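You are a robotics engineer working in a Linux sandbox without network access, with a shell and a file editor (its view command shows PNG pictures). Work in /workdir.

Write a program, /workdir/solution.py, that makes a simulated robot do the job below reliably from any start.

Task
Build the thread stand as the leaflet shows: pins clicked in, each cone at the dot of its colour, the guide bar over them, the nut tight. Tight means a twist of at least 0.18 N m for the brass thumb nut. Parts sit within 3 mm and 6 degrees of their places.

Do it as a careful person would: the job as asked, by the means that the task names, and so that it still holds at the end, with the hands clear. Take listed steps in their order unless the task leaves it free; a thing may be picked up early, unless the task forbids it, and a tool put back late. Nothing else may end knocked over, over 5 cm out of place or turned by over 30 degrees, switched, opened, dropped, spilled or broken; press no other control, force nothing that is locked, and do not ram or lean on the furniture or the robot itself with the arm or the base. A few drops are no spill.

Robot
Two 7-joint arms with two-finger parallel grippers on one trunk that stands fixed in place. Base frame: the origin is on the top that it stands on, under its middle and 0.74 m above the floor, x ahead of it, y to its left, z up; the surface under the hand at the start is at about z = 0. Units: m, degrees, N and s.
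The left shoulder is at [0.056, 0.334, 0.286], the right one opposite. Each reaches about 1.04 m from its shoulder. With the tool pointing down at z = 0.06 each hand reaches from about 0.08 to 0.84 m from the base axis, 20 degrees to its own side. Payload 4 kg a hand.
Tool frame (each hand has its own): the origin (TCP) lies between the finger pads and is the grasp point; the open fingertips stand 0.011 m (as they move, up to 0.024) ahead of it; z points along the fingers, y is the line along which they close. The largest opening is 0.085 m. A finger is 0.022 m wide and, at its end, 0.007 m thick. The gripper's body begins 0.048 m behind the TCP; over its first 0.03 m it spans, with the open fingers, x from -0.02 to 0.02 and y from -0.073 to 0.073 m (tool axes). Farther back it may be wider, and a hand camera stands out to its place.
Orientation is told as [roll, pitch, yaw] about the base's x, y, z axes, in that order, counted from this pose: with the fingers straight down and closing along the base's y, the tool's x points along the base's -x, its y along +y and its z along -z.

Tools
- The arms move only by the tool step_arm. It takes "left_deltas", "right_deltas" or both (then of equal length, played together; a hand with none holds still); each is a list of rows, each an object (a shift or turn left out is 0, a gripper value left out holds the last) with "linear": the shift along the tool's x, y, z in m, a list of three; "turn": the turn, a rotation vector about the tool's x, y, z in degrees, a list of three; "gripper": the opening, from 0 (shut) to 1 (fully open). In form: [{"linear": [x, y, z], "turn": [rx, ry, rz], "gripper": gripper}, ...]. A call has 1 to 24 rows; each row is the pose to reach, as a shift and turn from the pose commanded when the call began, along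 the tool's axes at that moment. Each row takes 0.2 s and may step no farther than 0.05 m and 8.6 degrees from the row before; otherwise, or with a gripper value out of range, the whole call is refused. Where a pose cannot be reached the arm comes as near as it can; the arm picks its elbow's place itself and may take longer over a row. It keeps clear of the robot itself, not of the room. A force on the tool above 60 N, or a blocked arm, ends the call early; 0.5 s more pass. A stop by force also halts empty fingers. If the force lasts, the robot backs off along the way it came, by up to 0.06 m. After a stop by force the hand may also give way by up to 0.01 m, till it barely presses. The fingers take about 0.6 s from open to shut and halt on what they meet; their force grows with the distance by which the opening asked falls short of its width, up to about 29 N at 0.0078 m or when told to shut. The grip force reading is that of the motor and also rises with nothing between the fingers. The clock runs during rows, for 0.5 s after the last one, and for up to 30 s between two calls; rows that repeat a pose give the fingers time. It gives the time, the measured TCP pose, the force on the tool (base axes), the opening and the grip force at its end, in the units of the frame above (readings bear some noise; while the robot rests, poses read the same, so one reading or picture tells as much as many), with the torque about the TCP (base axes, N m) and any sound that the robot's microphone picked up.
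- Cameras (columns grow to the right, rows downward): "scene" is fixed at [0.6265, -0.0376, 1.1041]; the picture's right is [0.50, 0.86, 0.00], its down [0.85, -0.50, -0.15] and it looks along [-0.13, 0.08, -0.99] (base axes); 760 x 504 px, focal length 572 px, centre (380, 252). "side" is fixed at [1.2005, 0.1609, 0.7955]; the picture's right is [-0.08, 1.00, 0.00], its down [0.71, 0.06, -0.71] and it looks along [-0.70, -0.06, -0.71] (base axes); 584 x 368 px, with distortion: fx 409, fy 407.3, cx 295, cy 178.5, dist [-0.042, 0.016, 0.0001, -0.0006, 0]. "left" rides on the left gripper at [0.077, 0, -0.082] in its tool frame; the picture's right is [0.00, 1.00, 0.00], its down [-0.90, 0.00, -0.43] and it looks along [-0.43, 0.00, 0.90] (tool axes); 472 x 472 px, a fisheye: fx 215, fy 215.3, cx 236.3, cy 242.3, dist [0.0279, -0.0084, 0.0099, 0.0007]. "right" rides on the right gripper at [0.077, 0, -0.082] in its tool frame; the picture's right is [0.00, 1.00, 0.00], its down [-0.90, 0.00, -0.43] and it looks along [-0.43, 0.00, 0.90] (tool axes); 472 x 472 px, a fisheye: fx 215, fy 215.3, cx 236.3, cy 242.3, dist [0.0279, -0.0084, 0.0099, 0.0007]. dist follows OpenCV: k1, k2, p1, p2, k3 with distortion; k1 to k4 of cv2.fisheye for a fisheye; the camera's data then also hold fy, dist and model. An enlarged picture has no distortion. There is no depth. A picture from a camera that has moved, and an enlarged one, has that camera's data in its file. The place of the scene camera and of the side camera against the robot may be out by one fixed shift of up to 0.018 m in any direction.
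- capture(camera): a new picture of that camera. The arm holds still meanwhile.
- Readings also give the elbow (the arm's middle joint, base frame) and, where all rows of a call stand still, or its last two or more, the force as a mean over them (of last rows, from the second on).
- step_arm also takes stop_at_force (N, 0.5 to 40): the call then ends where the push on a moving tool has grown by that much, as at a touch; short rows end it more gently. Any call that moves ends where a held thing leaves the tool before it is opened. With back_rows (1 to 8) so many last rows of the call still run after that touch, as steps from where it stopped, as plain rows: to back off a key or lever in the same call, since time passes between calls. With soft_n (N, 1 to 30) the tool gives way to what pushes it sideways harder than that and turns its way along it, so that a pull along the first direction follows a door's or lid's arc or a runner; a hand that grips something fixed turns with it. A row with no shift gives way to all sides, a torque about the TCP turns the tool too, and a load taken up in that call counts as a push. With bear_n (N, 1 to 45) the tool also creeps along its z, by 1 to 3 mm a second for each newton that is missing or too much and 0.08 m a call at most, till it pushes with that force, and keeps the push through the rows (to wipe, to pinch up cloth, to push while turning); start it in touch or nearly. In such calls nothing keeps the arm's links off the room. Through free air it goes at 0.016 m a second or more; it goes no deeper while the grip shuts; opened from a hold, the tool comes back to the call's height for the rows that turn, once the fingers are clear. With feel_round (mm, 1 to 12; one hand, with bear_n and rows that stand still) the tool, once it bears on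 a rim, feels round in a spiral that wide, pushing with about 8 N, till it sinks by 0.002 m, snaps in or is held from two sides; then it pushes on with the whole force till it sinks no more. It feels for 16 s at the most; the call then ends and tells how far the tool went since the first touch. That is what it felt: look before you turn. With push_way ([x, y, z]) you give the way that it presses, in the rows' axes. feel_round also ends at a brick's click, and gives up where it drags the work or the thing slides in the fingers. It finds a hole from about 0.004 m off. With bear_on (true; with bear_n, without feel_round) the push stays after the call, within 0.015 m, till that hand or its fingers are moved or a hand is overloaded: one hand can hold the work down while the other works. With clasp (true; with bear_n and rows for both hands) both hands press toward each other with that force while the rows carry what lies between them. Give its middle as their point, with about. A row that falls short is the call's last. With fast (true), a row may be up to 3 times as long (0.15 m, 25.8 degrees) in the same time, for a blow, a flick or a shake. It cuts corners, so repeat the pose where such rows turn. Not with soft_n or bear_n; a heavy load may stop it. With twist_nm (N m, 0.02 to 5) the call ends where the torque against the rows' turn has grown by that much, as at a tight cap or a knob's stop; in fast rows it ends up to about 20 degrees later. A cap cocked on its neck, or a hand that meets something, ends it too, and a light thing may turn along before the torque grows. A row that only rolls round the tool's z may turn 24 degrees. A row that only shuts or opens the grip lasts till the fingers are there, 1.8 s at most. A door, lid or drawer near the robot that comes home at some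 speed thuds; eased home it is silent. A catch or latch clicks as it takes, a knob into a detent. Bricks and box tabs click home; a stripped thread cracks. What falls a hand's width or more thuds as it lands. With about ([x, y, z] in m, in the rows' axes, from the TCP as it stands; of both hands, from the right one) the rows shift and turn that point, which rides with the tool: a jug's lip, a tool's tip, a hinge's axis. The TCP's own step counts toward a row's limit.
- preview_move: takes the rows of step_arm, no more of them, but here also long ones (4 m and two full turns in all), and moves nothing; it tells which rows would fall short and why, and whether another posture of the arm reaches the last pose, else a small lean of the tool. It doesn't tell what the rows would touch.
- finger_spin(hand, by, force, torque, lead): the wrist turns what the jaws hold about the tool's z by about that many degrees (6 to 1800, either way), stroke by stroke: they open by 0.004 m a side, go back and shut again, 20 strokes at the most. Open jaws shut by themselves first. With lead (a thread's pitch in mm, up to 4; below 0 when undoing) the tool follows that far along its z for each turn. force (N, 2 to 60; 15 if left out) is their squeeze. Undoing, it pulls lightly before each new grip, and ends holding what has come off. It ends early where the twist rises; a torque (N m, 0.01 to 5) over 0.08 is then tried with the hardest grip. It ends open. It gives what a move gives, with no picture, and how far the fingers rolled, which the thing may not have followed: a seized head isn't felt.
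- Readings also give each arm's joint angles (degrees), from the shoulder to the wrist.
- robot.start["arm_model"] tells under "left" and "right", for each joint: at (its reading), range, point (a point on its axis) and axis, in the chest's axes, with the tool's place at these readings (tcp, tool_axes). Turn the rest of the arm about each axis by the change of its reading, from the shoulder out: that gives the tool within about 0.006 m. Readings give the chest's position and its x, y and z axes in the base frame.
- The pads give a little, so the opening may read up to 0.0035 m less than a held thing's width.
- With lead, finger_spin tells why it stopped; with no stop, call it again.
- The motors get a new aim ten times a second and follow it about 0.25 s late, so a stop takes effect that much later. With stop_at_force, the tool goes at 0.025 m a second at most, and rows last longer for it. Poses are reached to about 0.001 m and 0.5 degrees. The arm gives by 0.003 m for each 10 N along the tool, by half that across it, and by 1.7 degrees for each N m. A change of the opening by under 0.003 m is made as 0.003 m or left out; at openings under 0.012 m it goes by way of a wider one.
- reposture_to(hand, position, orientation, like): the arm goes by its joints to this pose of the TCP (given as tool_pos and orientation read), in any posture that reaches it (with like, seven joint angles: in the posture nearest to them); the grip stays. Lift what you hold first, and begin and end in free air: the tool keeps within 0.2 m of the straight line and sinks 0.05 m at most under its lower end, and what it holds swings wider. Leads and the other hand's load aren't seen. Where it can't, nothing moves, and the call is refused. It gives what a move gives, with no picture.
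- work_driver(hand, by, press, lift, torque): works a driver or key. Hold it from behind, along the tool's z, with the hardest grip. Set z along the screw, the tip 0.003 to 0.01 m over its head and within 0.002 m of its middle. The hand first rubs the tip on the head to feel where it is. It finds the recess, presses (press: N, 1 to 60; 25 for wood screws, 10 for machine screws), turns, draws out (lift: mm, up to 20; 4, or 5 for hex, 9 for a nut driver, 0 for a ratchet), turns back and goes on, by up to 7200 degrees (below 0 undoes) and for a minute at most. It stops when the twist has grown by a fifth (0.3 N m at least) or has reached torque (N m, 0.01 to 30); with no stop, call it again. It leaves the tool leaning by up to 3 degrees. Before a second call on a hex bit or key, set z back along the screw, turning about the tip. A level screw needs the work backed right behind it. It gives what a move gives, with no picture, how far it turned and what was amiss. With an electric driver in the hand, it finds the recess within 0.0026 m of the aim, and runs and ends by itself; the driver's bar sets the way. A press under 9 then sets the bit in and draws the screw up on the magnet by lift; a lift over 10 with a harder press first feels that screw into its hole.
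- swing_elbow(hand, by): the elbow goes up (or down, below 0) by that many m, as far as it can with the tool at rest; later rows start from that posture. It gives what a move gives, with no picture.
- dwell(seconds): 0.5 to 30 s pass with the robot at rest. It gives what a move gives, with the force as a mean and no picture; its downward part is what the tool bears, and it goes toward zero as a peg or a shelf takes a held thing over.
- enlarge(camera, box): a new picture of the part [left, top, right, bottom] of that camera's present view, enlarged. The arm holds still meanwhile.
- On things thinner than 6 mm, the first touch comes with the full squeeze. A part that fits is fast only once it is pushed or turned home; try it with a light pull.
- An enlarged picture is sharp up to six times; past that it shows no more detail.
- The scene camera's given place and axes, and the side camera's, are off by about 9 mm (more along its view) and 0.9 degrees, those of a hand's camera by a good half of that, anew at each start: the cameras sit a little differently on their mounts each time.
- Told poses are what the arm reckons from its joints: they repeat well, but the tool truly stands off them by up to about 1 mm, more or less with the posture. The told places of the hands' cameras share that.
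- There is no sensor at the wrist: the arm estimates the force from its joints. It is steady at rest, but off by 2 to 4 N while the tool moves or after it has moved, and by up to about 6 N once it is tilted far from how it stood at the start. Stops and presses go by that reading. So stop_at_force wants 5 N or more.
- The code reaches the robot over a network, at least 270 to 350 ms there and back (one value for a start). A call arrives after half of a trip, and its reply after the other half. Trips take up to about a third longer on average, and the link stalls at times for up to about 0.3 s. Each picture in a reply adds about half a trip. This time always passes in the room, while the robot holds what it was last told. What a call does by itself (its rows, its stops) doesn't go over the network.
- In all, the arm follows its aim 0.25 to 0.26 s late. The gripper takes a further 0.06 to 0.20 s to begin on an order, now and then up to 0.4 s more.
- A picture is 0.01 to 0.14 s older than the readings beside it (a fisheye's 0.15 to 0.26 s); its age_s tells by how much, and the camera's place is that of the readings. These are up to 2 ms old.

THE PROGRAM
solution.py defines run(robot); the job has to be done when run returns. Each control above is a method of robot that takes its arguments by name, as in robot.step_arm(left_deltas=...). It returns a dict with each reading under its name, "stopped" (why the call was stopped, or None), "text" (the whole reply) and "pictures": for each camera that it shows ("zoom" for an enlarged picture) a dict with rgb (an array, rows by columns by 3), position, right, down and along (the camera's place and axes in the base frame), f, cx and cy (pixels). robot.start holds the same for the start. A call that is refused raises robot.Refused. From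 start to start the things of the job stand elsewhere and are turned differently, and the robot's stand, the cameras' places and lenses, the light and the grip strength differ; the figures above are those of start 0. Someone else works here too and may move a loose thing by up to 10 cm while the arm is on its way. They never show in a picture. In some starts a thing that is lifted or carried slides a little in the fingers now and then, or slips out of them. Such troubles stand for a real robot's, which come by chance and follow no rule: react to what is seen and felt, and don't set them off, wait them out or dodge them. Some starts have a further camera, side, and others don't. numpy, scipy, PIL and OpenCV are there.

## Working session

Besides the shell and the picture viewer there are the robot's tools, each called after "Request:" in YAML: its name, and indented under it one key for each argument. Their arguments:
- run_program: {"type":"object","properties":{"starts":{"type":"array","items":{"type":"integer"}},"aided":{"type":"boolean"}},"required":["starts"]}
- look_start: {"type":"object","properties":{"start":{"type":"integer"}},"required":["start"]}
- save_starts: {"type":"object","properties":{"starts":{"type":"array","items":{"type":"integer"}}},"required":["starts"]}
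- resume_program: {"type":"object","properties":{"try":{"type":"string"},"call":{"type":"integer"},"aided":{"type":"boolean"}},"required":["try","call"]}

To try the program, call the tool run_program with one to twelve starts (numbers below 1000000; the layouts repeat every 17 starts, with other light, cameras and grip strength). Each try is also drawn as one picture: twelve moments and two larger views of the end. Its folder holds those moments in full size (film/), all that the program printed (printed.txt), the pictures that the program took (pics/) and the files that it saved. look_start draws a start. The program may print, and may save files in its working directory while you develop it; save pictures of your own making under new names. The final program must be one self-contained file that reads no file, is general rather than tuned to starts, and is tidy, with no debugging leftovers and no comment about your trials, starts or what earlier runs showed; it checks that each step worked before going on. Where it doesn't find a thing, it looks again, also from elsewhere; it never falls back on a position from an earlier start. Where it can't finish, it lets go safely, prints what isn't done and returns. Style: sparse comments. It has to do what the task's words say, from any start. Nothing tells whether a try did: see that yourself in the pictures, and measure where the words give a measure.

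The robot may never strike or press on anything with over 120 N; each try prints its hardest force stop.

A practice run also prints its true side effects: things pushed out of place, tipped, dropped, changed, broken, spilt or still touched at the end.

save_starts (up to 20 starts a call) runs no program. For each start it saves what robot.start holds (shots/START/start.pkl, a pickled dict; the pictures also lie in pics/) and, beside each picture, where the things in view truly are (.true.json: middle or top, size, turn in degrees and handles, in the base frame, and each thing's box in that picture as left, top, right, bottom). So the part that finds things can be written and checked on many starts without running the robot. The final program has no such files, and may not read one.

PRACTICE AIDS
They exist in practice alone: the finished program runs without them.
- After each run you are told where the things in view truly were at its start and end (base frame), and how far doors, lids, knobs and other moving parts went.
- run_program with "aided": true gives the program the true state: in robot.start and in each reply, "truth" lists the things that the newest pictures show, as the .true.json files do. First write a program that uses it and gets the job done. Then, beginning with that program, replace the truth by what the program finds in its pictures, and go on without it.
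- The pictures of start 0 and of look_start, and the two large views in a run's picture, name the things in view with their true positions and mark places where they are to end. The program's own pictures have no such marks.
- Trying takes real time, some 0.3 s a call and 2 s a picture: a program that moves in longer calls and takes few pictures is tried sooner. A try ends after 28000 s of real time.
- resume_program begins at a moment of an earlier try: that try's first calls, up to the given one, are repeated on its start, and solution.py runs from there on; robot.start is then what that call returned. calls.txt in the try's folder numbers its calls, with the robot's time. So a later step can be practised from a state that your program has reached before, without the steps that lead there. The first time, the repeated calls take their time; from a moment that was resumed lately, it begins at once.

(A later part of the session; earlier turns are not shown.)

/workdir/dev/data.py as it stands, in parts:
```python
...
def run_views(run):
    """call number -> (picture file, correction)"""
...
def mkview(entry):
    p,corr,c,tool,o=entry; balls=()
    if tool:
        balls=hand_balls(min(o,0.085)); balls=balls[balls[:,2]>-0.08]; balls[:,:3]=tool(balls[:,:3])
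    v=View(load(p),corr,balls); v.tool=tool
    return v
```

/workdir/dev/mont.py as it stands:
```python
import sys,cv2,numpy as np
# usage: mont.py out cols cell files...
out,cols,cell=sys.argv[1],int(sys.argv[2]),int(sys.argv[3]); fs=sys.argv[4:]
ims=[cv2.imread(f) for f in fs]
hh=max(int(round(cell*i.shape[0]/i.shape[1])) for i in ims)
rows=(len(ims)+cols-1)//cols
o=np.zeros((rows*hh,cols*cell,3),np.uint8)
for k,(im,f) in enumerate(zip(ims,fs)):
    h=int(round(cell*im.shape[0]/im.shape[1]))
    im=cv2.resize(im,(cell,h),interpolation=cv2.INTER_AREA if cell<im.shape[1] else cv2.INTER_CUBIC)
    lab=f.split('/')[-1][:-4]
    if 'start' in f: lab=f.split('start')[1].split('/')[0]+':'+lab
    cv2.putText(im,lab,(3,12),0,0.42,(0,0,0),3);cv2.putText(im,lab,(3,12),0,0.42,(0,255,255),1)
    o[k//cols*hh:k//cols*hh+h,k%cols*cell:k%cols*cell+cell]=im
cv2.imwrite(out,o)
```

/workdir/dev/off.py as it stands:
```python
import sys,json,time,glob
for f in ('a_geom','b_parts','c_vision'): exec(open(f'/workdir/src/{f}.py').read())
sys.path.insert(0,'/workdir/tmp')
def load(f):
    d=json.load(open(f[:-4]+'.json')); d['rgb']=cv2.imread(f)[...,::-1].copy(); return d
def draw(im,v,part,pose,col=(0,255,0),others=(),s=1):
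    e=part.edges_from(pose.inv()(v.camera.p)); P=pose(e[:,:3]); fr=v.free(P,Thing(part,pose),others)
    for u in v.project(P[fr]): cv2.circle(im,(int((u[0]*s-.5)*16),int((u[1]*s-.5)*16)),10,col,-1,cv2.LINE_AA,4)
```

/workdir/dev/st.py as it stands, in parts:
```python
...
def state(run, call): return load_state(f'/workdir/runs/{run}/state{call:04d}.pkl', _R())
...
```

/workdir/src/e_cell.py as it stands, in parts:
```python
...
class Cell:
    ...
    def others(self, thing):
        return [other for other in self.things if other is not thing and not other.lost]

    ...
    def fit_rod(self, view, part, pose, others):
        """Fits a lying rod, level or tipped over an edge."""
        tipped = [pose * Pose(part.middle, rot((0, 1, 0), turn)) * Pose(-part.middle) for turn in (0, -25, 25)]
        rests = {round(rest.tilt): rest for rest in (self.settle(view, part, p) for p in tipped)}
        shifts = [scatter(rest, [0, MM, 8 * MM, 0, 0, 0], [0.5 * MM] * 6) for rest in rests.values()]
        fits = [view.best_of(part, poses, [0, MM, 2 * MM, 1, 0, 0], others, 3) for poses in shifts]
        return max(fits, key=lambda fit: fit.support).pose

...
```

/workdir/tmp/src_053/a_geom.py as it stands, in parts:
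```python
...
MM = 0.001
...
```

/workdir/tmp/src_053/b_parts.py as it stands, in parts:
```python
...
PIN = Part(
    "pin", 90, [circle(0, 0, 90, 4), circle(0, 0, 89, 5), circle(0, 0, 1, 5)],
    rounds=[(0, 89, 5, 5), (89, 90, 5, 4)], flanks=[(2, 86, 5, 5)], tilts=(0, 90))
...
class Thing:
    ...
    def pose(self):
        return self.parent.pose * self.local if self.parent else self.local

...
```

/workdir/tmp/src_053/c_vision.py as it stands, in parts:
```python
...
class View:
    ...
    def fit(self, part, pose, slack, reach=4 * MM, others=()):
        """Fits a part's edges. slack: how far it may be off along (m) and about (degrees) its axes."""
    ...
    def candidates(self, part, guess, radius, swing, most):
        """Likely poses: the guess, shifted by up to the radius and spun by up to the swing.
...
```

Request:
run_program:
  starts: [120,126]

```text
start 120: the program ran to its end; ended at 2286 s after 816 calls; force stops 0; side effects: none; picture: runs/054_start120/film.png
truly, at the start (base frame, m): thread stand base middle [0.389, 0.134, 0.024], turned 84.0 degrees; cone holder middle [0.463, 0.331, 0.025], turned 140.0 degrees; red thread cone middle [0.74, 0.349, 0.053], turned 170.0 degrees; cone holder middle [0.637, 0.154, 0.025], turned -40.0 degrees; yellow thread cone middle [0.518, 0.406, 0.053], turned 102.0 degrees; cone holder middle [0.766, 0.234, 0.025], turned -13.0 degrees; blue thread cone middle [0.552, 0.233, 0.053], turned 32.0 degrees; square mast middle [0.377, -0.115, 0.127], turned 49.0 degrees; thread guide bar middle [0.228, -0.069, 0.019], turned 63.0 degrees; spool pin middle [0.281, -0.226, 0.051], turned 49.0 degrees; spool pin middle [0.311, -0.191, 0.051], turned 49.0 degrees; spool pin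 middle [0.342, -0.155, 0.051], turned 49.0 degrees; brass thumb nut middle [0.45, -0.043, 0.008], turned 149.0 degrees; pin block middle [0.33, -0.169, 0.013], turned 49.0 degrees; black thread cone middle [0.647, 0.315, 0.053], turned 45.0 degrees; thread stand leaflet middle [0.391, 0.544, 0.133], turned 49.0 degrees
truly, at the end (base frame, m): thread stand base middle [0.389, 0.134, 0.024], turned 84.0 degrees; cone holder middle [0.466, 0.333, 0.025], turned 144.0 degrees; red thread cone middle [0.74, 0.349, 0.053], turned 170.0 degrees; cone holder middle [0.637, 0.154, 0.025], turned -40.0 degrees; yellow thread cone middle [0.518, 0.406, 0.053], turned 102.0 degrees; cone holder middle [0.766, 0.234, 0.025], turned -13.0 degrees; blue thread cone middle [0.552, 0.233, 0.053], turned 32.0 degrees; square mast middle [0.376, -0.115, 0.127], turned 49.0 degrees; thread guide bar middle [0.228, -0.069, 0.019], turned 63.0 degrees; spool pin middle [0.4, 0.054, 0.051], turned 157.0 degrees; spool pin middle [0.407, 0.132, 0.052], turned -149.0 degrees; spool pin middle [0.473, 0.277, 0.005], turned 39.0 degrees; brass thumb nut middle [0.45, -0.043, 0.008], turned 149.0 degrees; thread stand leaflet middle [0.391, 0.544, 0.133], turned 49.0 degrees
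Trouble with the pin: the pin slipped out of the fingers.
Trouble with the pin: the pin slipped out of the fingers.
Trouble with the pin: the pin is nowhere to be seen.
Trouble with the pin: the pin is nowhere to be seen.
Trouble with the pin: the pin is nowhere to be seen.
Trouble with the pin: the pin is nowhere to be seen.
Trouble with the pin: the pin is nowhere to be seen.
Trouble with the pin: the pin is nowhere to be seen.
Trouble with the pin: the pin is nowhere to be seen.
Trouble with the pin: the pin is nowhere to be seen.
Trouble with the pin: the pin is out of reach.
Trouble with the pin: the pin is nowhere to be seen.
Trouble with the pin: the pin is nowhere to be seen.
Not finished: the pin could not be fitted.
Not done: pin, cone holder, cone holder, cone holder, red cone, yellow cone, blue cone, mast, guide bar, nut

start 126: the program ran to its end; ended at 808 s after 316 calls; force stops 0; side effects: none; picture: runs/054_start126/film.png
truly, at the start (base frame, m): thread stand base middle [0.343, 0.129, 0.024], turned 142.0 degrees; cone holder middle [0.574, 0.17, 0.025], turned 13.0 degrees; red thread cone middle [0.571, 0.475, 0.053], turned 113.0 degrees; cone holder middle [0.701, 0.476, 0.025], turned 37.0 degrees; yellow thread cone middle [0.523, 0.374, 0.053], turned 121.0 degrees; cone holder middle [0.798, 0.333, 0.025], turned -32.0 degrees; blue thread cone middle [0.453, 0.239, 0.053], turned 72.0 degrees; square mast middle [0.334, -0.076, 0.127], turned 43.0 degrees; thread guide bar middle [0.195, -0.011, 0.019], turned 30.0 degrees; spool pin middle [0.226, -0.175, 0.051], turned 43.0 degrees; spool pin middle [0.26, -0.143, 0.051], turned 43.0 degrees; spool pin middle [0.295, -0.111, 0.051], turned 43.0 degrees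; brass thumb nut middle [0.487, 0.041, 0.008], turned 46.0 degrees; black thread cone middle [0.612, 0.35, 0.053], turned 45.0 degrees; thread stand leaflet middle [0.304, 0.55, 0.133], turned 43.0 degrees; pin block middle [0.281, -0.124, 0.013], turned 43.0 degrees
truly, at the end (base frame, m): thread stand base middle [0.343, 0.129, 0.024], turned 142.0 degrees; cone holder middle [0.416, 0.096, 0.045], turned -100.0 degrees; red thread cone middle [0.416, 0.095, 0.078], turned 74.0 degrees; cone holder middle [0.293, 0.192, 0.045], turned -1.0 degrees; yellow thread cone middle [0.355, 0.144, 0.078], turned -177.0 degrees; cone holder middle [0.355, 0.143, 0.045], turned 30.0 degrees; blue thread cone middle [0.294, 0.192, 0.078], turned 114.0 degrees; square mast middle [0.314, 0.093, 0.143], turned -129.0 degrees; thread guide bar middle [0.334, 0.116, 0.25], turned 140.0 degrees; spool pin middle [0.416, 0.095, 0.051], turned 22.0 degrees; spool pin middle [0.354, 0.144, 0.051], turned -78.0 degrees; spool pin middle [0.293, 0.192, 0.051], turned -179.0 degrees; brass thumb nut middle [0.315, 0.094, 0.263], turned -133.0 degrees; thread stand leaflet middle [0.304, 0.55, 0.133], turned 43.0 degrees
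```

```bash
cd /workdir && grep -v "^  c " runs/054_start120/log.txt | grep -v "nothing$" | sed -n '/mount pin/,$p' | cut -c1-150 | awk 'NR>20' | head -130
```

```text
68 164s     finds best_of pin [-0.01  0.09 -0.01] [ 0.02 -0.63 -0.  ] sup 0.9 seen 1.0
68 164s     spot pin [ 311.33 -191.3    26.  ] tilt 0 dz 0.0 sup 0.7 seen 1.0 
68 164s     spot pin [ 311.32 -191.32   26.  ] tilt 0 dz 0.0 sup 0.65 seen 1.0 
68 164s   at pin [ 311.02 -189.76    6.  ] 49 tilt 0
68 164s   plan left [89.  0.  0.] hold [40.  0.  0.] [ 0.  0. 68.] [ 311.02 -189.76    6.  ]
71 169s     sight best_of pin [-0.49  0.29  0.  ] [-0.04  0.02 -0.  ] sup 0.91 seen 0.67
74 175s     fetch fit pin [-0.09  0.31 -0.02] [0.   0.08 0.  ] sup 0.85 seen 0.68
79 188s     gauge fit pin [ 0.6   0.41 -0.74] [-0.16  0.31 -0.  ] sup 0.75 seen 0.8
79 188s     gauge best_of pin [-0.05 -0.05 -0.2 ] [ 0.06 -0.08  0.  ] sup 0.73 seen 0.81
80 188s     fit_base fit base [-0.03 -0.19 -0.07] [-0.   -0.   -0.07] sup 0.95 seen 0.88
85 198s   entered [ 0.38 -0.06  1.57] 0.1 F [0.4 0.3 9.8]
90 204s     seen_in_seat best_of pin [-0.06  0.05 -0.  ] [ 0.46 -0.49  0.  ] sup 0.99 seen 0.7
90 204s == mount pin
90 204s   plan left [  9. -12.   0.] hold [-40. -12.   0.] [ 0.  0. 68.] [ 341.68 -154.14    6.  ]
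95 217s     refind pin block [-0.23  0.5   0.  ] tilt 0 dz 0.3 sup 0.89 seen 0.79 
96 217s     sight best_of pin [0.64 0.14 0.09] [ 0.11 -0.26  0.  ] sup 0.94 seen 0.68
100 224s     fetch fit pin [ 0.77 -0.16  0.2 ] [0.01 0.13 0.  ] sup 0.9 seen 0.63
104 237s !! TROUBLE in bring the pin slipped out of the fingers
104 237s -> recover pin
106 241s -> seek pin 
108 245s     finds best_of pin [ 0.01 -0.09 -0.  ] [ 3.13 -0.31  0.  ] sup 0.3 seen 1.0
108 245s     finds best_of pin [0. 0. 0.] [0. 0. 0.] sup 0.0 seen 0.0
109 245s     finds best_of pin [-0.03  0.05  0.01] [ 3.09 -0.32 -0.  ] sup 1.0 seen 1.0
109 245s     finds best_of pin [0. 0. 0.] [0. 0. 0.] sup 0.0 seen 0.0
109 245s     spot pin [499.32 245.58   5.  ] tilt 90 dz 0.0 sup 0.73 seen 1.0 
109 245s     spot pin [422.83 441.21   5.  ] tilt 90 dz -0.0 sup 0.63 seen 1.0 
109 245s   at pin [499.32 245.58   5.  ] 130 tilt 90
109 245s   plan right [-230.  -25.    0.] hold [-180.   65.    0.] [-23.3    0.    48.36] [441.26 314.35   5.  ]
111 259s -> calibrate right
115 268s     calibrate base [ 1.42  0.07 -0.38] tilt 0 dz 2.3 sup 0.88 seen 0.82 
115 268s     calibrate fit base [ 0.09  0.01 -0.1 ] [ 0.05 -0.26  0.01] sup 0.89 seen 0.82
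119 276s     calibrate base [-2.15  0.1   0.  ] tilt 0 dz 2.7 sup 0.79 seen 0.81 
119 276s     calibrate fit base [-0.02  0.01  0.05] [0.03 0.02 0.  ] sup 0.78 seen 0.81
121 279s     calibrate base [ 0.17 -0.43  0.  ] tilt 0 dz 2.3 sup 0.79 seen 0.68 
121 279s     calibrate fit base [ 0.06  0.   -0.12] [-0.   -0.13 -0.  ] sup 0.77 seen 0.68
123 285s     calibrate base [ 2.45 -0.22  0.  ] tilt 0 dz 2.0 sup 0.79 seen 0.81 
123 285s     calibrate fit base [ 0.01 -0.   -0.01] [-0.01 -0.04  0.  ] sup 0.79 seen 0.81
127 294s     calibrate base [-1.34 -2.12  0.  ] tilt 0 dz 1.9 sup 0.9 seen 0.75 
127 294s     calibrate fit base [ 0.01 -0.   -0.  ] [-0.01 -0.03 -0.  ] sup 0.9 seen 0.75
129 296s     calibrate base [-0.83  0.61  0.  ] tilt 0 dz 2.2 sup 0.91 seen 0.73 
129 296s     calibrate fit base [-0.06  0.01  0.08] [0.03 0.19 0.  ] sup 0.91 seen 0.73
131 300s     calibrate base [0.61 1.03 0.  ] tilt 0 dz 2.4 sup 0.89 seen 0.77 
131 300s     calibrate fit base [ 0.03 -0.01 -0.05] [-0.03 -0.1  -0.  ] sup 0.89 seen 0.77
133 304s     calibrate base [-1.27  0.19  0.  ] tilt 0 dz 3.0 sup 0.83 seen 0.8 
133 304s     calibrate fit base [-0.08 -0.03  0.02] [-0.09  0.24 -0.  ] sup 0.82 seen 0.79
133 304s   calibrated [0.21 1.32 3.48] [ 0.23 -0.1  -0.28] [407.48 131.83  -0.66] 84.047 {('red', 'yellow', 'blue')}
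135 309s -> seek pin
140 326s     spot pin [447.39 309.2    5.  ] tilt 90 dz -0.0 sup 0.73 seen 1.0 
140 326s   at pin [447.39 309.2    5.  ] -52 tilt 90
140 326s   plan right [-232.  -25.    0.] hold [-180.   65.    0.] [-23.3    0.    48.36] [447.39 309.2    5.  ]
146 344s -> seek pin
151 360s     spot pin [499.87 241.04   5.  ] tilt 90 dz 0.0 sup 0.72 seen 1.0 
152 360s     spot pin [503.01 236.46   5.  ] tilt 90 dz 0.0 sup 0.75 seen 1.0 
154 371s     spot pin [448.62 308.21   5.  ] tilt 90 dz 0.0 sup 0.75 seen 1.0 
155 371s     spot pin [495.71 243.94   5.  ] tilt 90 dz -0.0 sup 0.76 seen 1.0 
155 371s     spot pin [354.63 362.04   5.  ] tilt 90 dz -0.0 sup 0.65 seen 1.0 
163 382s     spot pin [478.33 628.78   0.  ] tilt 0 dz 0.0 sup 0.8 seen 1.0 
163 382s     spot pin [512.9  671.49   0.  ] tilt 0 dz 0.2 sup 0.75 seen 1.0 
163 382s     spot pin [503.63 663.6    0.  ] tilt 0 dz -0.1 sup 0.65 seen 1.0 
166 394s     spot pin [387.79 365.24   0.  ] tilt 0 dz 0.0 sup 0.73 seen 0.55 
166 394s     spot pin [496.23 247.47   5.  ] tilt 90 dz -0.0 sup 0.74 seen 1.0 
168 400s     spot pin [293.86 379.56   0.  ] tilt 0 dz -0.0 sup 0.65 seen 1.0 
168 400s     spot pin [499.79 240.63   5.  ] tilt 90 dz -0.0 sup 0.83 seen 1.0 
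168 400s     spot pin [390.14 401.98   5.  ] tilt 90 dz -0.0 sup 0.68 seen 1.0 
170 405s     spot pin [500.63 240.91   5.  ] tilt 90 dz 0.0 sup 0.82 seen 1.0 
170 405s     spot pin [372.47 386.86   5.  ] tilt 90 dz 0.0 sup 0.71 seen 1.0 
170 405s     spot pin [345.66 350.35   5.  ] tilt 90 dz -0.0 sup 0.68 seen 1.0 
170 405s     spot pin [318.19 325.59   5.  ] tilt 90 dz -0.0 sup 0.66 seen 1.0 
172 411s     spot pin [469.42 502.95   0.  ] tilt 0 dz 0.1 sup 0.71 seen 0.7 
172 411s     spot pin [458.61 606.91   0.  ] tilt 0 dz -0.0 sup 0.7 seen 1.0 
174 417s     spot pin [512.63 209.43   5.  ] tilt 90 dz -0.0 sup 0.67 seen 0.3 
182 436s !! TROUBLE in seek the pin is nowhere to be seen
182 436s -> recover pin
183 439s   plan right [-232.  -25.    0.] hold [-180.   65.    0.] [-23.3    0.    48.36] [447.39 309.2    5.  ]
188 456s -> seek pin
192 471s     spot pin [498.82 240.19   5.  ] tilt 90 dz 0.0 sup 0.72 seen 1.0 
192 471s   at pin [498.82 240.19   5.  ] 127 tilt 90
192 471s   plan right [-233.  -25.    0.] hold [-180.   65.    0.] [-23.3    0.    48.36] [445.2  312.47   5.  ]
197 486s -> seek pin
202 505s     spot pin [500.04 241.27   5.  ] tilt 90 dz 0.0 sup 0.73 seen 1.0 
203 505s     spot pin [448.93 480.45   0.  ] tilt 0 dz -0.0 sup 0.78 seen 0.45 
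203 505s     spot pin [448.45 307.61   5.  ] tilt 90 dz 0.0 sup 0.75 seen 1.0 
203 505s     spot pin [363.57 372.36   5.  ] tilt 90 dz -0.0 sup 0.62 seen 1.0 
205 513s     spot pin [499.62 241.25   5.  ] tilt 90 dz 0.0 sup 0.75 seen 1.0 
206 513s     spot pin [496.27 243.83   5.  ] tilt 90 dz -0.0 sup 0.76 seen 1.0 
206 513s     spot pin [411.93 428.88   5.  ] tilt 90 dz -0.0 sup 0.65 seen 1.0 
214 524s     spot pin [478.33 628.79   0.  ] tilt 0 dz 0.0 sup 0.8 seen 1.0 
214 524s     spot pin [512.9  671.49   0.  ] tilt 0 dz 0.2 sup 0.75 seen 1.0 
218 538s     spot pin [500.07 241.06   5.  ] tilt 90 dz 0.0 sup 0.75 seen 1.0 
220 545s     spot pin [294.04 379.32   0.  ] tilt 0 dz -0.1 sup 0.65 seen 1.0 
220 545s     spot pin [499.9  240.21   5.  ] tilt 90 dz -0.0 sup 0.83 seen 1.0 
220 545s     spot pin [390.37 401.87   5.  ] tilt 90 dz -0.0 sup 0.68 seen 1.0 
222 551s     spot pin [500.24 241.36   5.  ] tilt 90 dz 0.0 sup 0.8 seen 1.0 
222 551s     spot pin [434.99 452.51   5.  ] tilt 90 dz 0.0 sup 0.7 seen 1.0 
222 551s     spot pin [345.21 350.05   5.  ] tilt 90 dz -0.0 sup 0.67 seen 1.0 
222 551s     spot pin [317.44 325.43   5.  ] tilt 90 dz -0.0 sup 0.65 seen 1.0 
224 558s     spot pin [458.74 607.04   0.  ] tilt 0 dz -0.1 sup 0.75 seen 1.0 
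234 591s !! TROUBLE in seek the pin is nowhere to be seen
234 591s -> recover pin
235 596s   plan right [-233.  -25.    0.] hold [-180.   65.    0.] [-23.3    0.    48.36] [445.2  312.47   5.  ]
240 612s -> seek pin
245 628s     spot pin [498.44 240.28   5.  ] tilt 90 dz 0.0 sup 0.73 seen 1.0 
245 628s   at pin [498.44 240.28   5.  ] 127 tilt 90
245 628s   plan right [-233.  -25.    0.] hold [-180.   65.    0.] [-23.3    0.    48.36] [444.02 311.96   5.  ]
250 646s -> seek pin
254 661s     spot pin [444.21 311.81   5.  ] tilt 90 dz 0.0 sup 0.73 seen 1.0 
255 661s     spot pin [448.61 480.28   0.  ] tilt 0 dz 0.0 sup 0.73 seen 0.55 
255 661s     spot pin [498.71 240.21   5.  ] tilt 90 dz -0.0 sup 0.75 seen 1.0 
257 671s     spot pin [444.48 313.67   5.  ] tilt 90 dz 0.0 sup 0.74 seen 1.0 
258 671s     spot pin [498.45 240.37   5.  ] tilt 90 dz 0.0 sup 0.77 seen 1.0 
258 671s     spot pin [419.12 437.72   5.  ] tilt 90 dz -0.0 sup 0.65 seen 1.0 
266 682s     spot pin [478.34 628.78   0.  ] tilt 0 dz 0.0 sup 0.8 seen 1.0 
266 682s     spot pin [512.9  671.49   0.  ] tilt 0 dz 0.2 sup 0.75 seen 1.0 
266 682s     spot pin [503.62 663.6    0.  ] tilt 0 dz -0.1 sup 0.65 seen 1.0 
270 696s     spot pin [388.06 365.18   0.  ] tilt 0 dz 0.0 sup 0.69 seen 0.65 
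270 696s     spot pin [503.62 235.71   5.  ] tilt 90 dz 0.0 sup 0.75 seen 1.0 
273 702s     spot pin [499.98 240.3    5.  ] tilt 90 dz -0.0 sup 0.83 seen 1.0 
273 702s     spot pin [390.4  401.64   5.  ] tilt 90 dz -0.0 sup 0.67 seen 1.0 
275 708s     spot pin [498.74 239.97   5.  ] tilt 90 dz 0.0 sup 0.81 seen 1.0 
275 708s     spot pin [437.74 454.66   5.  ] tilt 90 dz 0.0 sup 0.71 seen 1.0 
275 708s     spot pin [345.03 349.92   5.  ] tilt 90 dz -0.0 sup 0.68 seen 1.0 
275 708s     spot pin [318.56 325.75   5.  ] tilt 90 dz -0.0 sup 0.66 seen 1.0 
277 715s     spot pin [458.61 606.84   0.  ] tilt 0 dz -0.0 sup 0.7 seen 1.0 
277 715s     spot pin [468.57 615.66   0.  ] tilt 0 dz 0.1 sup 0.65 seen 1.0 
287 742s !! TROUBLE in seek the pin is nowhere to be seen
287 742s -> recover pin
288 746s   plan right [-233.  -25.    0.] hold [-180.   65.    0.] [-23.3    0.    48.36] [444.02 311.96   5.  ]
293 762s -> seek pin
299 780s     spot pin [498.84 240.32   5.  ] tilt 90 dz 0.0 sup 0.72 seen 1.0 
299 780s   at pin [498.84 240.32   5.  ] 127 tilt 90
```

View /workdir/runs/054_start120/film.png

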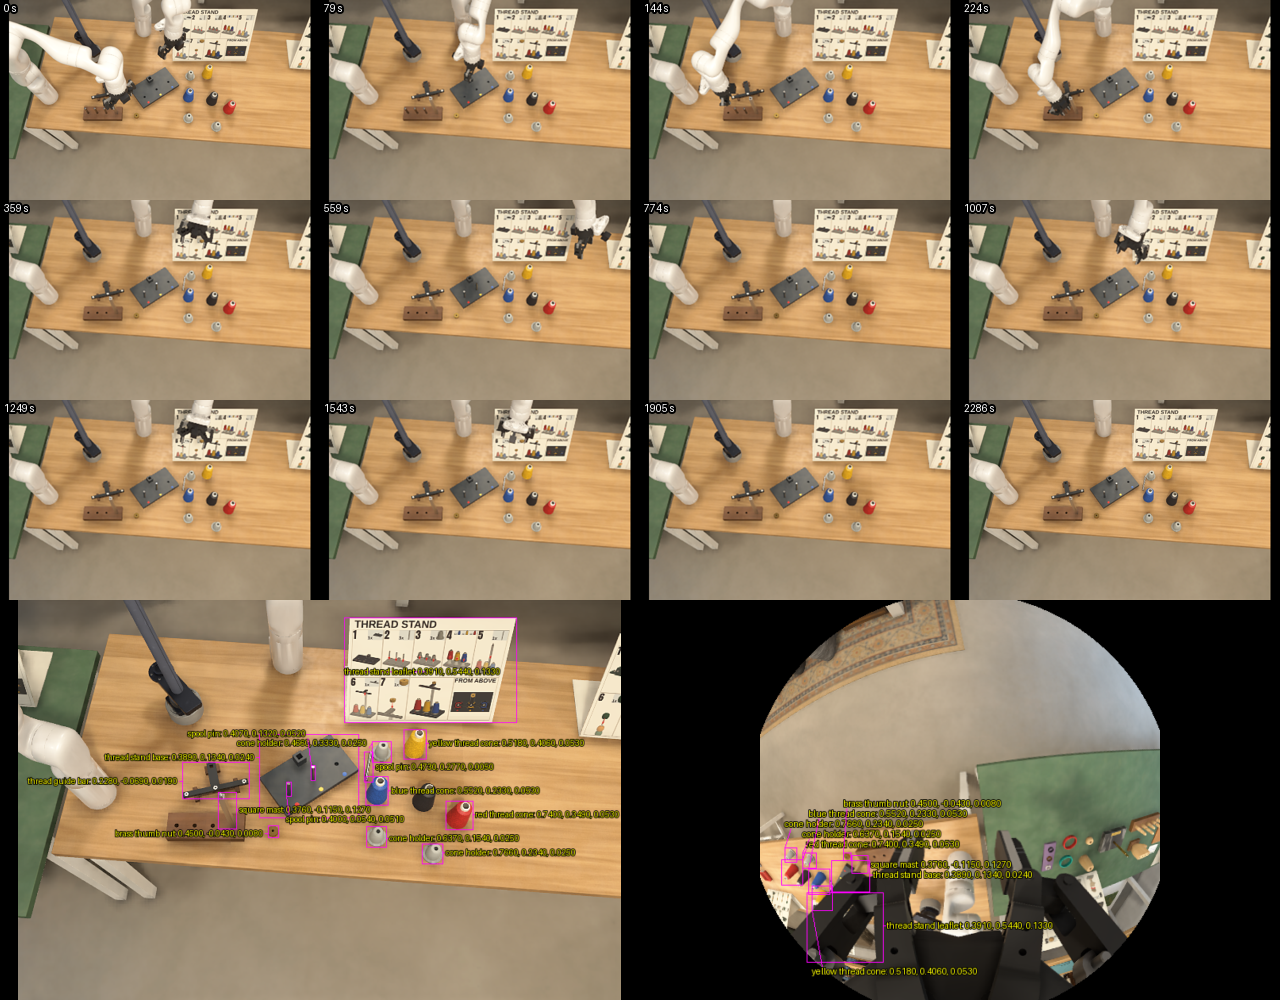

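```bash
cd /workdir && grep -n "refind pin" runs/054_start120/log.txt | head -14; grep -n -B3 "^135 .*refind\|^146 .*refind" runs/054_start120/log.txt | cut -c1-160; ls runs/054_start120/ | grep "refind" | head -20 | tr '\n' ' '; R=runs/054_start120; python dev/mont.py tmp/m.png 3 472 $(ls $R/v*refind_pinL* | head -6); ls $R/state* | head -8
```

```text
80:32 102s     refind pin block [-0.64  2.04  0.  ] tilt 0 dz 0.2 sup 0.91 seen 0.63 
109:57 146s     refind pin block [-0.33  0.04  0.  ] tilt 0 dz 0.2 sup 0.9 seen 0.6 
131:70 169s     refind pin block  nothing
160:95 217s     refind pin block [-0.23  0.5   0.  ] tilt 0 dz 0.3 sup 0.89 seen 0.79 
222:135 309s     refind pin lying nothing
237:146 344s     refind pin lying nothing
303:188 456s     refind pin lying nothing
316:197 486s     refind pin lying nothing
382:240 612s     refind pin lying nothing
396:250 646s     refind pin lying nothing
463:293 762s     refind pin lying nothing
479:305 798s     refind pin lying nothing
549:351 922s     refind pin lying nothing
564:362 956s     refind pin lying nothing
219-133 304s     calibrate fit base [-0.08 -0.03  0.02] [-0.09  0.24 -0.  ] sup 0.82 seen 0.79
220-133 304s   calibrated [0.21 1.32 3.48] [ 0.23 -0.1  -0.28] [407.48 131.83  -0.66] 84.047 {('red', 'yellow', 'blue')}
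221-  c 134 step_arm r 17  [0.4725, 0.2773, 0.108] [0.0, -25.0, 130.2] F [-2.0, -0.2, 1.4] Tz 0.02 o 0.0316 0 q 44 71 -6 25 -20 81 -93 
222:135 309s     refind pin lying nothing
--
234-  c 143 step_arm r 24  [0.4443, 0.1829, 0.2685] [0.1, -11.9, 127.2] F [0.3, 1.6, -1.8] Tz 0.1 o 0.0316 0 q 39 51 -28 40 10 89 -110 
235-  c 144 step_arm r 7  [0.4759, 0.272, 0.1067] [0.0, -25.1, 128.0] F [-0.6, -1.6, 0.6] Tz 0.06 o 0.0316 0 q 38 72 -33 29 7 77 -102 
236-  c 145 step_arm r 1  [0.4773, 0.2705, 0.1087] [0.0, -25.1, 128.0] F [-0.4, -1.2, 1.3] Tz 0.0 o 0.0316 0 q 38 72 -33 29 7 78 -102 
237:146 344s     refind pin lying nothing
v032_refind_pin .jpg v057_refind_pin .jpg v070_refind_pin .jpg v095_refind_pin .jpg v135_refind_pinL.jpg v146_refind_pinL.jpg v188_refind_pinL.jpg v197_refind_pinL.jpg v240_refind_pinL.jpg v250_refind_pinL.jpg v293_refind_pinL.jpg v305_refind_pinL.jpg v351_refind_pinL.jpg v362_refind_pinL.jpg v397_refind_pinL.jpg v402_refind_pinL.jpg v444_refind_pinL.jpg v454_refind_pinL.jpg v497_refind_pinL.jpg v509_refind_pinL.jpg runs/054_start120/state0028.pkl
runs/054_start120/state0054.pkl
runs/054_start120/state0064.pkl
runs/054_start120/state0090.pkl
runs/054_start120/state0104.pkl
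runs/054_start120/state0182.pkl
runs/054_start120/state0234.pkl
runs/054_start120/state0287.pkl
```

View /workdir/tmp/m.png

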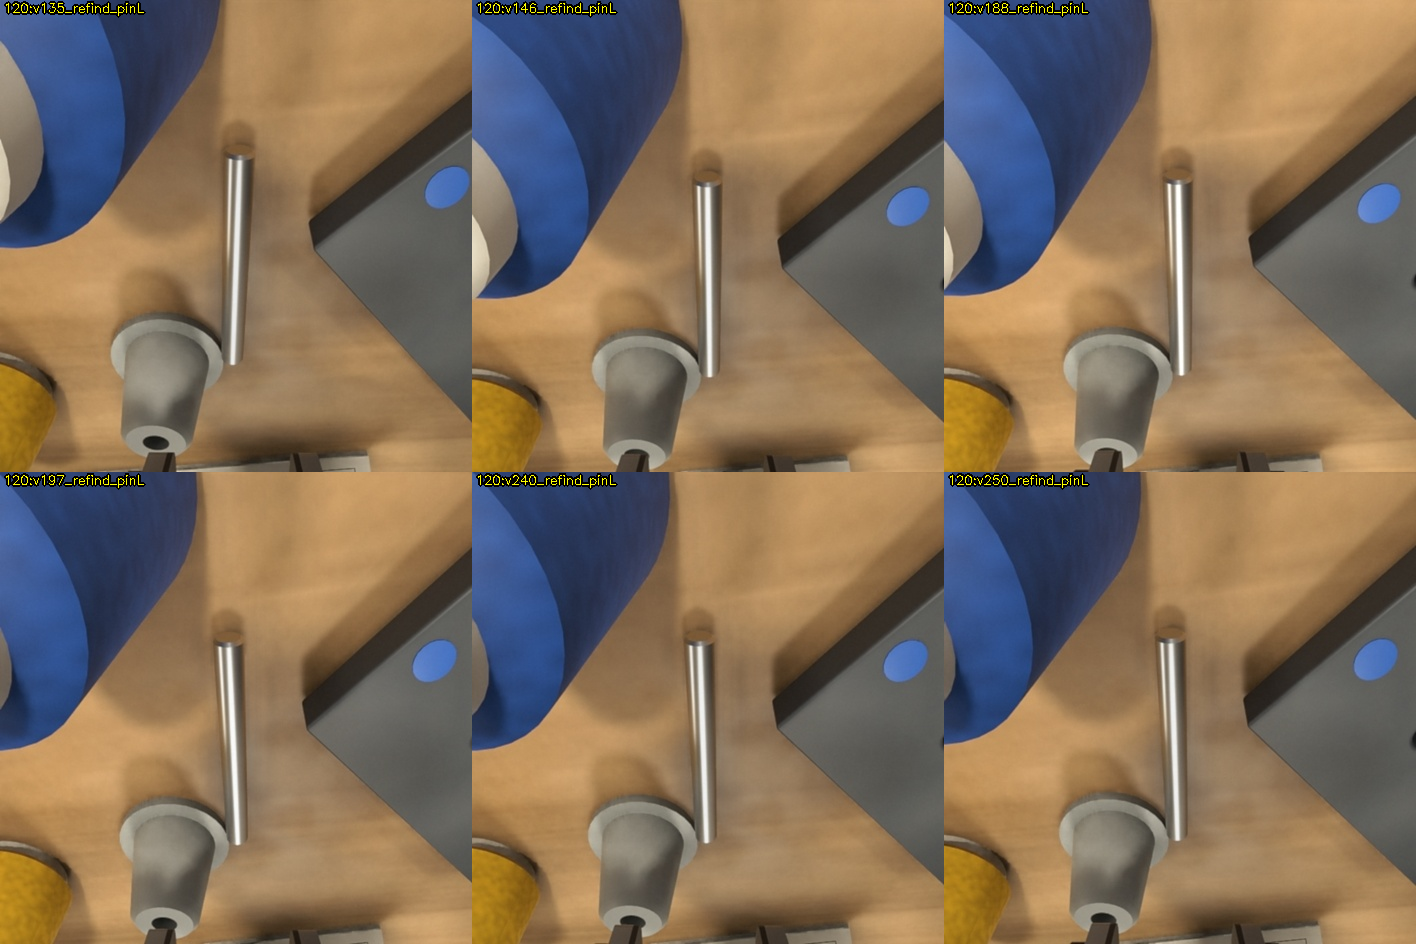

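```bash
cd /workdir && sed -n '/^def run_views/,$p' dev/data.py | head -50; ls tmp/*.py | tr '\n' ' '; ls dev
```

```text
def run_views(run):
    """call number -> (picture file, correction)"""
    log=open(f'/workdir/runs/{run}/log.txt').read()
    cal=[(int(m[1]),np.r_[np.array(m[2].split(),float)*MM,np.radians(np.array(m[3].split(),float))]) for m in re.finditer(r'(\d+) \d+s +calibrated \[(.*?)\] \[(.*?)\]',log)]
    nums=[int(re.findall(r'\d+',l)[0]) for l in open(f'/workdir/runs/{run}/calls.txt') if 'enlarge' in l]
    pics=sorted(glob.glob(f'/workdir/runs/{run}/pics/*_zoom.png'))
    moves=[(int(m[1]),m[2],Pose(eval(m[3]),Rotation.from_euler('xyz',eval(m[4]),degrees=True).as_matrix()@TOOL_DOWN),float(m[5])) for m in re.finditer(r'  c (\d+) \S+ (.) .*?(\[[-\d., e]+\]) (\[[-\d., e]+\]) F .*? o (\S+)',log)]
    out={}
    for n,p in zip(nums,pics):
        if json.load(open(p[:-4]+'.json'))['position'][2]>0.9: out[n]=(p,np.zeros(6),'scene',None,0); continue
        _,h,tool,o=[m for m in moves if m[0]<n][-1]
        out[n]=(p,cal[min(len(cal)-1,h=='r')][1],h,tool,o)
    return log,out
def truth(start):
    return json.load(open(f'/workdir/shots/{start}/pics/000_scene.true.json'))['things']
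def mkview(entry):
    p,corr,c,tool,o=entry; balls=()
    if tool:
        balls=hand_balls(min(o,0.085)); balls=balls[balls[:,2]>-0.08]; balls[:,:3]=tool(balls[:,:3])
    v=View(load(p),corr,balls); v.tool=tool
    return v
tmp/b1.py tmp/b2.py tmp/ba.py tmp/ba2.py tmp/blk.py tmp/c1.py tmp/c2.py tmp/c3.py tmp/c4.py tmp/c5.py tmp/c6.py tmp/c7.py tmp/cand.py tmp/cand2.py tmp/creep.py tmp/det.py tmp/e1.py tmp/e2.py tmp/e3.py tmp/e4.py tmp/e5.py tmp/g1.py tmp/g2.py tmp/g3.py tmp/g4.py tmp/g5.py tmp/g6.py tmp/g7.py tmp/g8.py tmp/g9.py tmp/h1.py tmp/h120.py tmp/h120b.py tmp/h_pl.py tmp/hl.py tmp/hold.py tmp/hold2.py tmp/k1.py tmp/k2.py tmp/k3.py tmp/lie.py tmp/m.py tmp/mc.py tmp/n1.py tmp/n2.py tmp/n3.py tmp/n4.py tmp/res.py tmp/s1.py tmp/s19.py tmp/s2.py tmp/s3.py tmp/s4.py tmp/s5.py tmp/solution_053.py tmp/surv.py tmp/surv2.py tmp/t1.py tmp/t2.py tmp/t3.py tmp/t4.py tmp/t5.py tmp/t6.py tmp/tab.py tmp/tk.py tmp/wb.py core0.py
core1.py
data.py
debug.py
leaf.py
lg.sh
margins.py
mk.sh
mont.py
off.py
pk.py
res.sh
sm.sh
st.py
sub.py
vis0.py
x1.py
x10.py
x2.py
x3.py
x4.py
x5.py
x6.py
x7.py
x8.py
x9.py
```

```bash
cd /workdir && cat > tmp/h2.py <<'EOF'
exec(open('/workdir/dev/st.py').read())
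os.chdir('/workdir/tmp/wd'); DEPTH[0] = 1
run='054_start120'
log, views = run_views(run)
job = state(run, 182); cell = job.cell; pin = job.steps[0].thing
for n in (135,146,188,197):
    v = mkview(views[n])
    c = v.candidates(PIN, pin.pose, 0.03, 18, 4)
    print(n, [(round(float(f.support),2), (f.pose(PIN.middle)/MM).round(1).tolist()) for f in c])
    for f in c[:1]:
        p = cell.fit_rod(v, PIN, f.pose, cell.others(pin))
        g = v.fit(PIN, p, [0, MM, 2 * MM, 1, 0, 0], 1.5*MM, cell.others(pin))
        print('   edge fit', round(g.support,2), round(g.seen,2), (p(PIN.middle)/MM).round(1))
# all lying refinds of rods in logs
EOF
python tmp/h2.py; grep -H "refind \(pin\|mast\) .*tilt [789][0-9]\|refind \(pin\|mast\) lying\|refind \(pin\|mast\) .*tilt 1[01][0-9]" runs/0[2-5]*/log.txt | grep -v 054_ | sed 's#runs/##;s#/log.txt##' | cut -c1-130 | tail -70
```

```text
135 [(0.57, [471.4, 278.5, 5.0])]
   edge fit 0.8 0.83 [472.7 276.5   5. ]
146 [(0.56, [471.4, 278.5, 5.0])]
   edge fit 0.77 0.85 [472.6 276.5   5. ]
188 [(0.57, [471.4, 278.5, 5.0])]
   edge fit 0.64 0.84 [473.7 275.3   5. ]
197 [(0.59, [471.4, 278.5, 5.0])]
   edge fit 0.61 0.84 [473.4 275.2   5. ]
026_start1:125 273s     refind pin lying nothing
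026_start1:136 313s     refind pin lying nothing
026_start1:142 335s     refind pin [ -9.86 -14.08   0.  ] tilt 90 dz 0.0 sup 0.65 seen 1.0 
026_start1:144 338s     refind pin [-15.84 -21.25   0.  ] tilt 90 dz 0.0 sup 0.67 seen 1.0 
026_start1:146 341s     refind pin [18.24 23.65  0.  ] tilt 90 dz 0.0 sup 0.72 seen 1.0 
026_start1:148 344s     refind pin [-17.04 -23.65   0.  ] tilt 90 dz 0.0 sup 0.67 seen 1.0 
026_start1:150 347s     refind pin [17.04 23.65  0.  ] tilt 90 dz 0.0 sup 0.71 seen 1.0 
026_start1:157 362s     refind pin [-1.44 -4.45  0.  ] tilt 90 dz 0.0 sup 0.65 seen 1.0 
026_start1:167 380s     refind pin [-12.41  12.24   0.  ] tilt 90 dz 0.0 sup 0.66 seen 1.0 
026_start1:171 386s     refind pin [-15.19 -25.44   0.  ] tilt 90 dz 0.0 sup 0.68 seen 1.0 
026_start1:173 388s     refind pin [18.24 22.45  0.  ] tilt 90 dz 0.0 sup 0.69 seen 1.0 
026_start1:175 391s     refind pin [-18.24 -22.45   0.  ] tilt 90 dz 0.0 sup 0.66 seen 1.0 
026_start1:177 394s     refind pin [18.24 22.45  0.  ] tilt 90 dz 0.0 sup 0.7 seen 1.0 
026_start1:179 397s     refind pin [-18.24 -22.45   0.  ] tilt 90 dz 0.0 sup 0.66 seen 1.0 
026_start1:181 400s     refind pin [18.24 22.45  0.  ] tilt 90 dz 0.0 sup 0.69 seen 1.0 
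026_start1:188 414s     refind pin [ 8.66 12.88  0.  ] tilt 90 dz 0.0 sup 0.65 seen 1.0 
026_start1:193 425s     refind pin [-11.71 -11.09   0.  ] tilt 90 dz 0.0 sup 0.63 seen 1.0 
026_start1:198 436s     refind pin [10.51  9.89  0.  ] tilt 90 dz 0.0 sup 0.64 seen 1.0 
026_start1:207 454s     refind pin [-21.31  -3.89   0.  ] tilt 90 dz 0.0 sup 0.67 seen 1.0 
026_start1:209 457s     refind pin [-16.39 -24.24   0.  ] tilt 90 dz 0.0 sup 0.69 seen 1.0 
026_start1:214 468s     refind pin [19.44 22.45  0.  ] tilt 90 dz 0.0 sup 0.63 seen 1.0 
026_start1:219 480s     refind pin [-9.34 -7.52  0.  ] tilt 90 dz 0.0 sup 0.64 seen 1.0 
026_start1:228 498s     refind pin [-3.31 29.71  0.  ] tilt 90 dz 0.0 sup 0.75 seen 1.0 
026_start20:97 219s     refind pin lying nothing
026_start20:110 258s     refind pin [-3.28 -1.46  0.  ] tilt 90 dz 0.0 sup 0.66 seen 1.0 
026_start4:63 153s     refind pin lying nothing
026_start4:71 175s     refind pin [2.11 5.09 0.  ] tilt 90 dz 0.0 sup 0.66 seen 1.0 
026_start4:78 185s     refind pin [11.09 17.71  0.  ] tilt 90 dz 0.0 sup 0.68 seen 1.0 
026_start4:80 188s     refind pin [-0.94  2.08  0.  ] tilt 90 dz 0.0 sup 0.66 seen 1.0 
026_start4:86 197s     refind pin [-8.66  5.12  0.  ] tilt 90 dz 0.0 sup 0.65 seen 1.0 
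026_start4:93 208s     refind pin [-8.14  8.08  0.  ] tilt 90 dz 0.0 sup 0.66 seen 1.0 
026_start4:100 220s     refind pin lying nothing
026_start4:104 231s     refind pin [16.99 23.59  0.  ] tilt 90 dz 0.0 sup 0.64 seen 1.0 
026_start4:106 234s     refind pin [-16.99 -23.59   0.  ] tilt 90 dz 0.0 sup 0.68 seen 1.0 
026_start4:108 237s     refind pin [-4.61 -4.01  0.  ] tilt 90 dz 0.0 sup 0.64 seen 1.0 
026_start4:118 258s     refind pin [-25.7   21.74   0.  ] tilt 90 dz 0.0 sup 0.67 seen 1.0 
026_start4:123 270s     refind pin [8.14 6.33 0.  ] tilt 90 dz 0.0 sup 0.67 seen 1.0 
026_start4:130 282s     refind pin [-20.14  23.67   0.  ] tilt 90 dz 0.0 sup 0.68 seen 1.0 
026_start9:49 118s     refind pin [ 2.81 -0.19  0.  ] tilt 90 dz 0.0 sup 0.71 seen 1.0 
026_start9:55 127s     refind pin [-4.36  4.63  0.  ] tilt 90 dz 0.0 sup 0.72 seen 1.0 
026_start9:61 135s     refind pin [-6.73  7.06  0.  ] tilt 90 dz 0.0 sup 0.72 seen 1.0 
026_start9:67 145s     refind pin [-21.1   22.68   0.  ] tilt 90 dz 0.0 sup 0.71 seen 1.0 
026_start9:69 148s     refind pin [2.93 2.3  0.  ] tilt 90 dz 0.0 sup 0.72 seen 1.0 
026_start9:75 158s     refind pin [-13.84  16.71   0.  ] tilt 90 dz 0.0 sup 0.75 seen 1.0 
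028_start12:45 118s     refind pin [-0.73 -3.75  0.  ] tilt 90 dz 0.0 sup 0.81 seen 1.0 
028_start20:49 135s     refind pin [-2.56 -3.92 35.14] tilt 114 dz 0.0 sup 0.65 seen 1.0 
031_start1:362 776s     refind mast [-0.65  0.12  0.  ] tilt 90 dz 0.0 sup 0.82 seen 1.0 
031_start3:71 172s     refind pin [ 2.23 -0.51  0.  ] tilt 90 dz -0.0 sup 0.75 seen 1.0 
031_start6:47 127s     refind pin lying nothing
031_start8:61 158s     refind pin [1.44 2.25 0.  ] tilt 90 dz -0.0 sup 0.78 seen 1.0 
035_start44:106 259s     refind pin [ 1.91 -1.43  0.  ] tilt 90 dz -0.0 sup 0.82 seen 1.0 
036_start53:93 224s     refind pin [0.77 1.02 0.  ] tilt 90 dz -0.0 sup 0.69 seen 1.0 
038_start59:45 142s     refind pin [0.04 1.97 0.  ] tilt 90 dz 0.0 sup 0.65 seen 1.0 
039_start76:188 463s     refind pin [ 0.34 -0.58  0.  ] tilt 90 dz 0.0 sup 0.67 seen 1.0 
052_start113:92 246s     refind pin [-1.38 -0.95  0.  ] tilt 90 dz 0.0 sup 0.71 seen 1.0 
052_start113:113 290s     refind pin [0.03 0.6  0.  ] tilt 90 dz 0.0 sup 0.84 seen 1.0 
```

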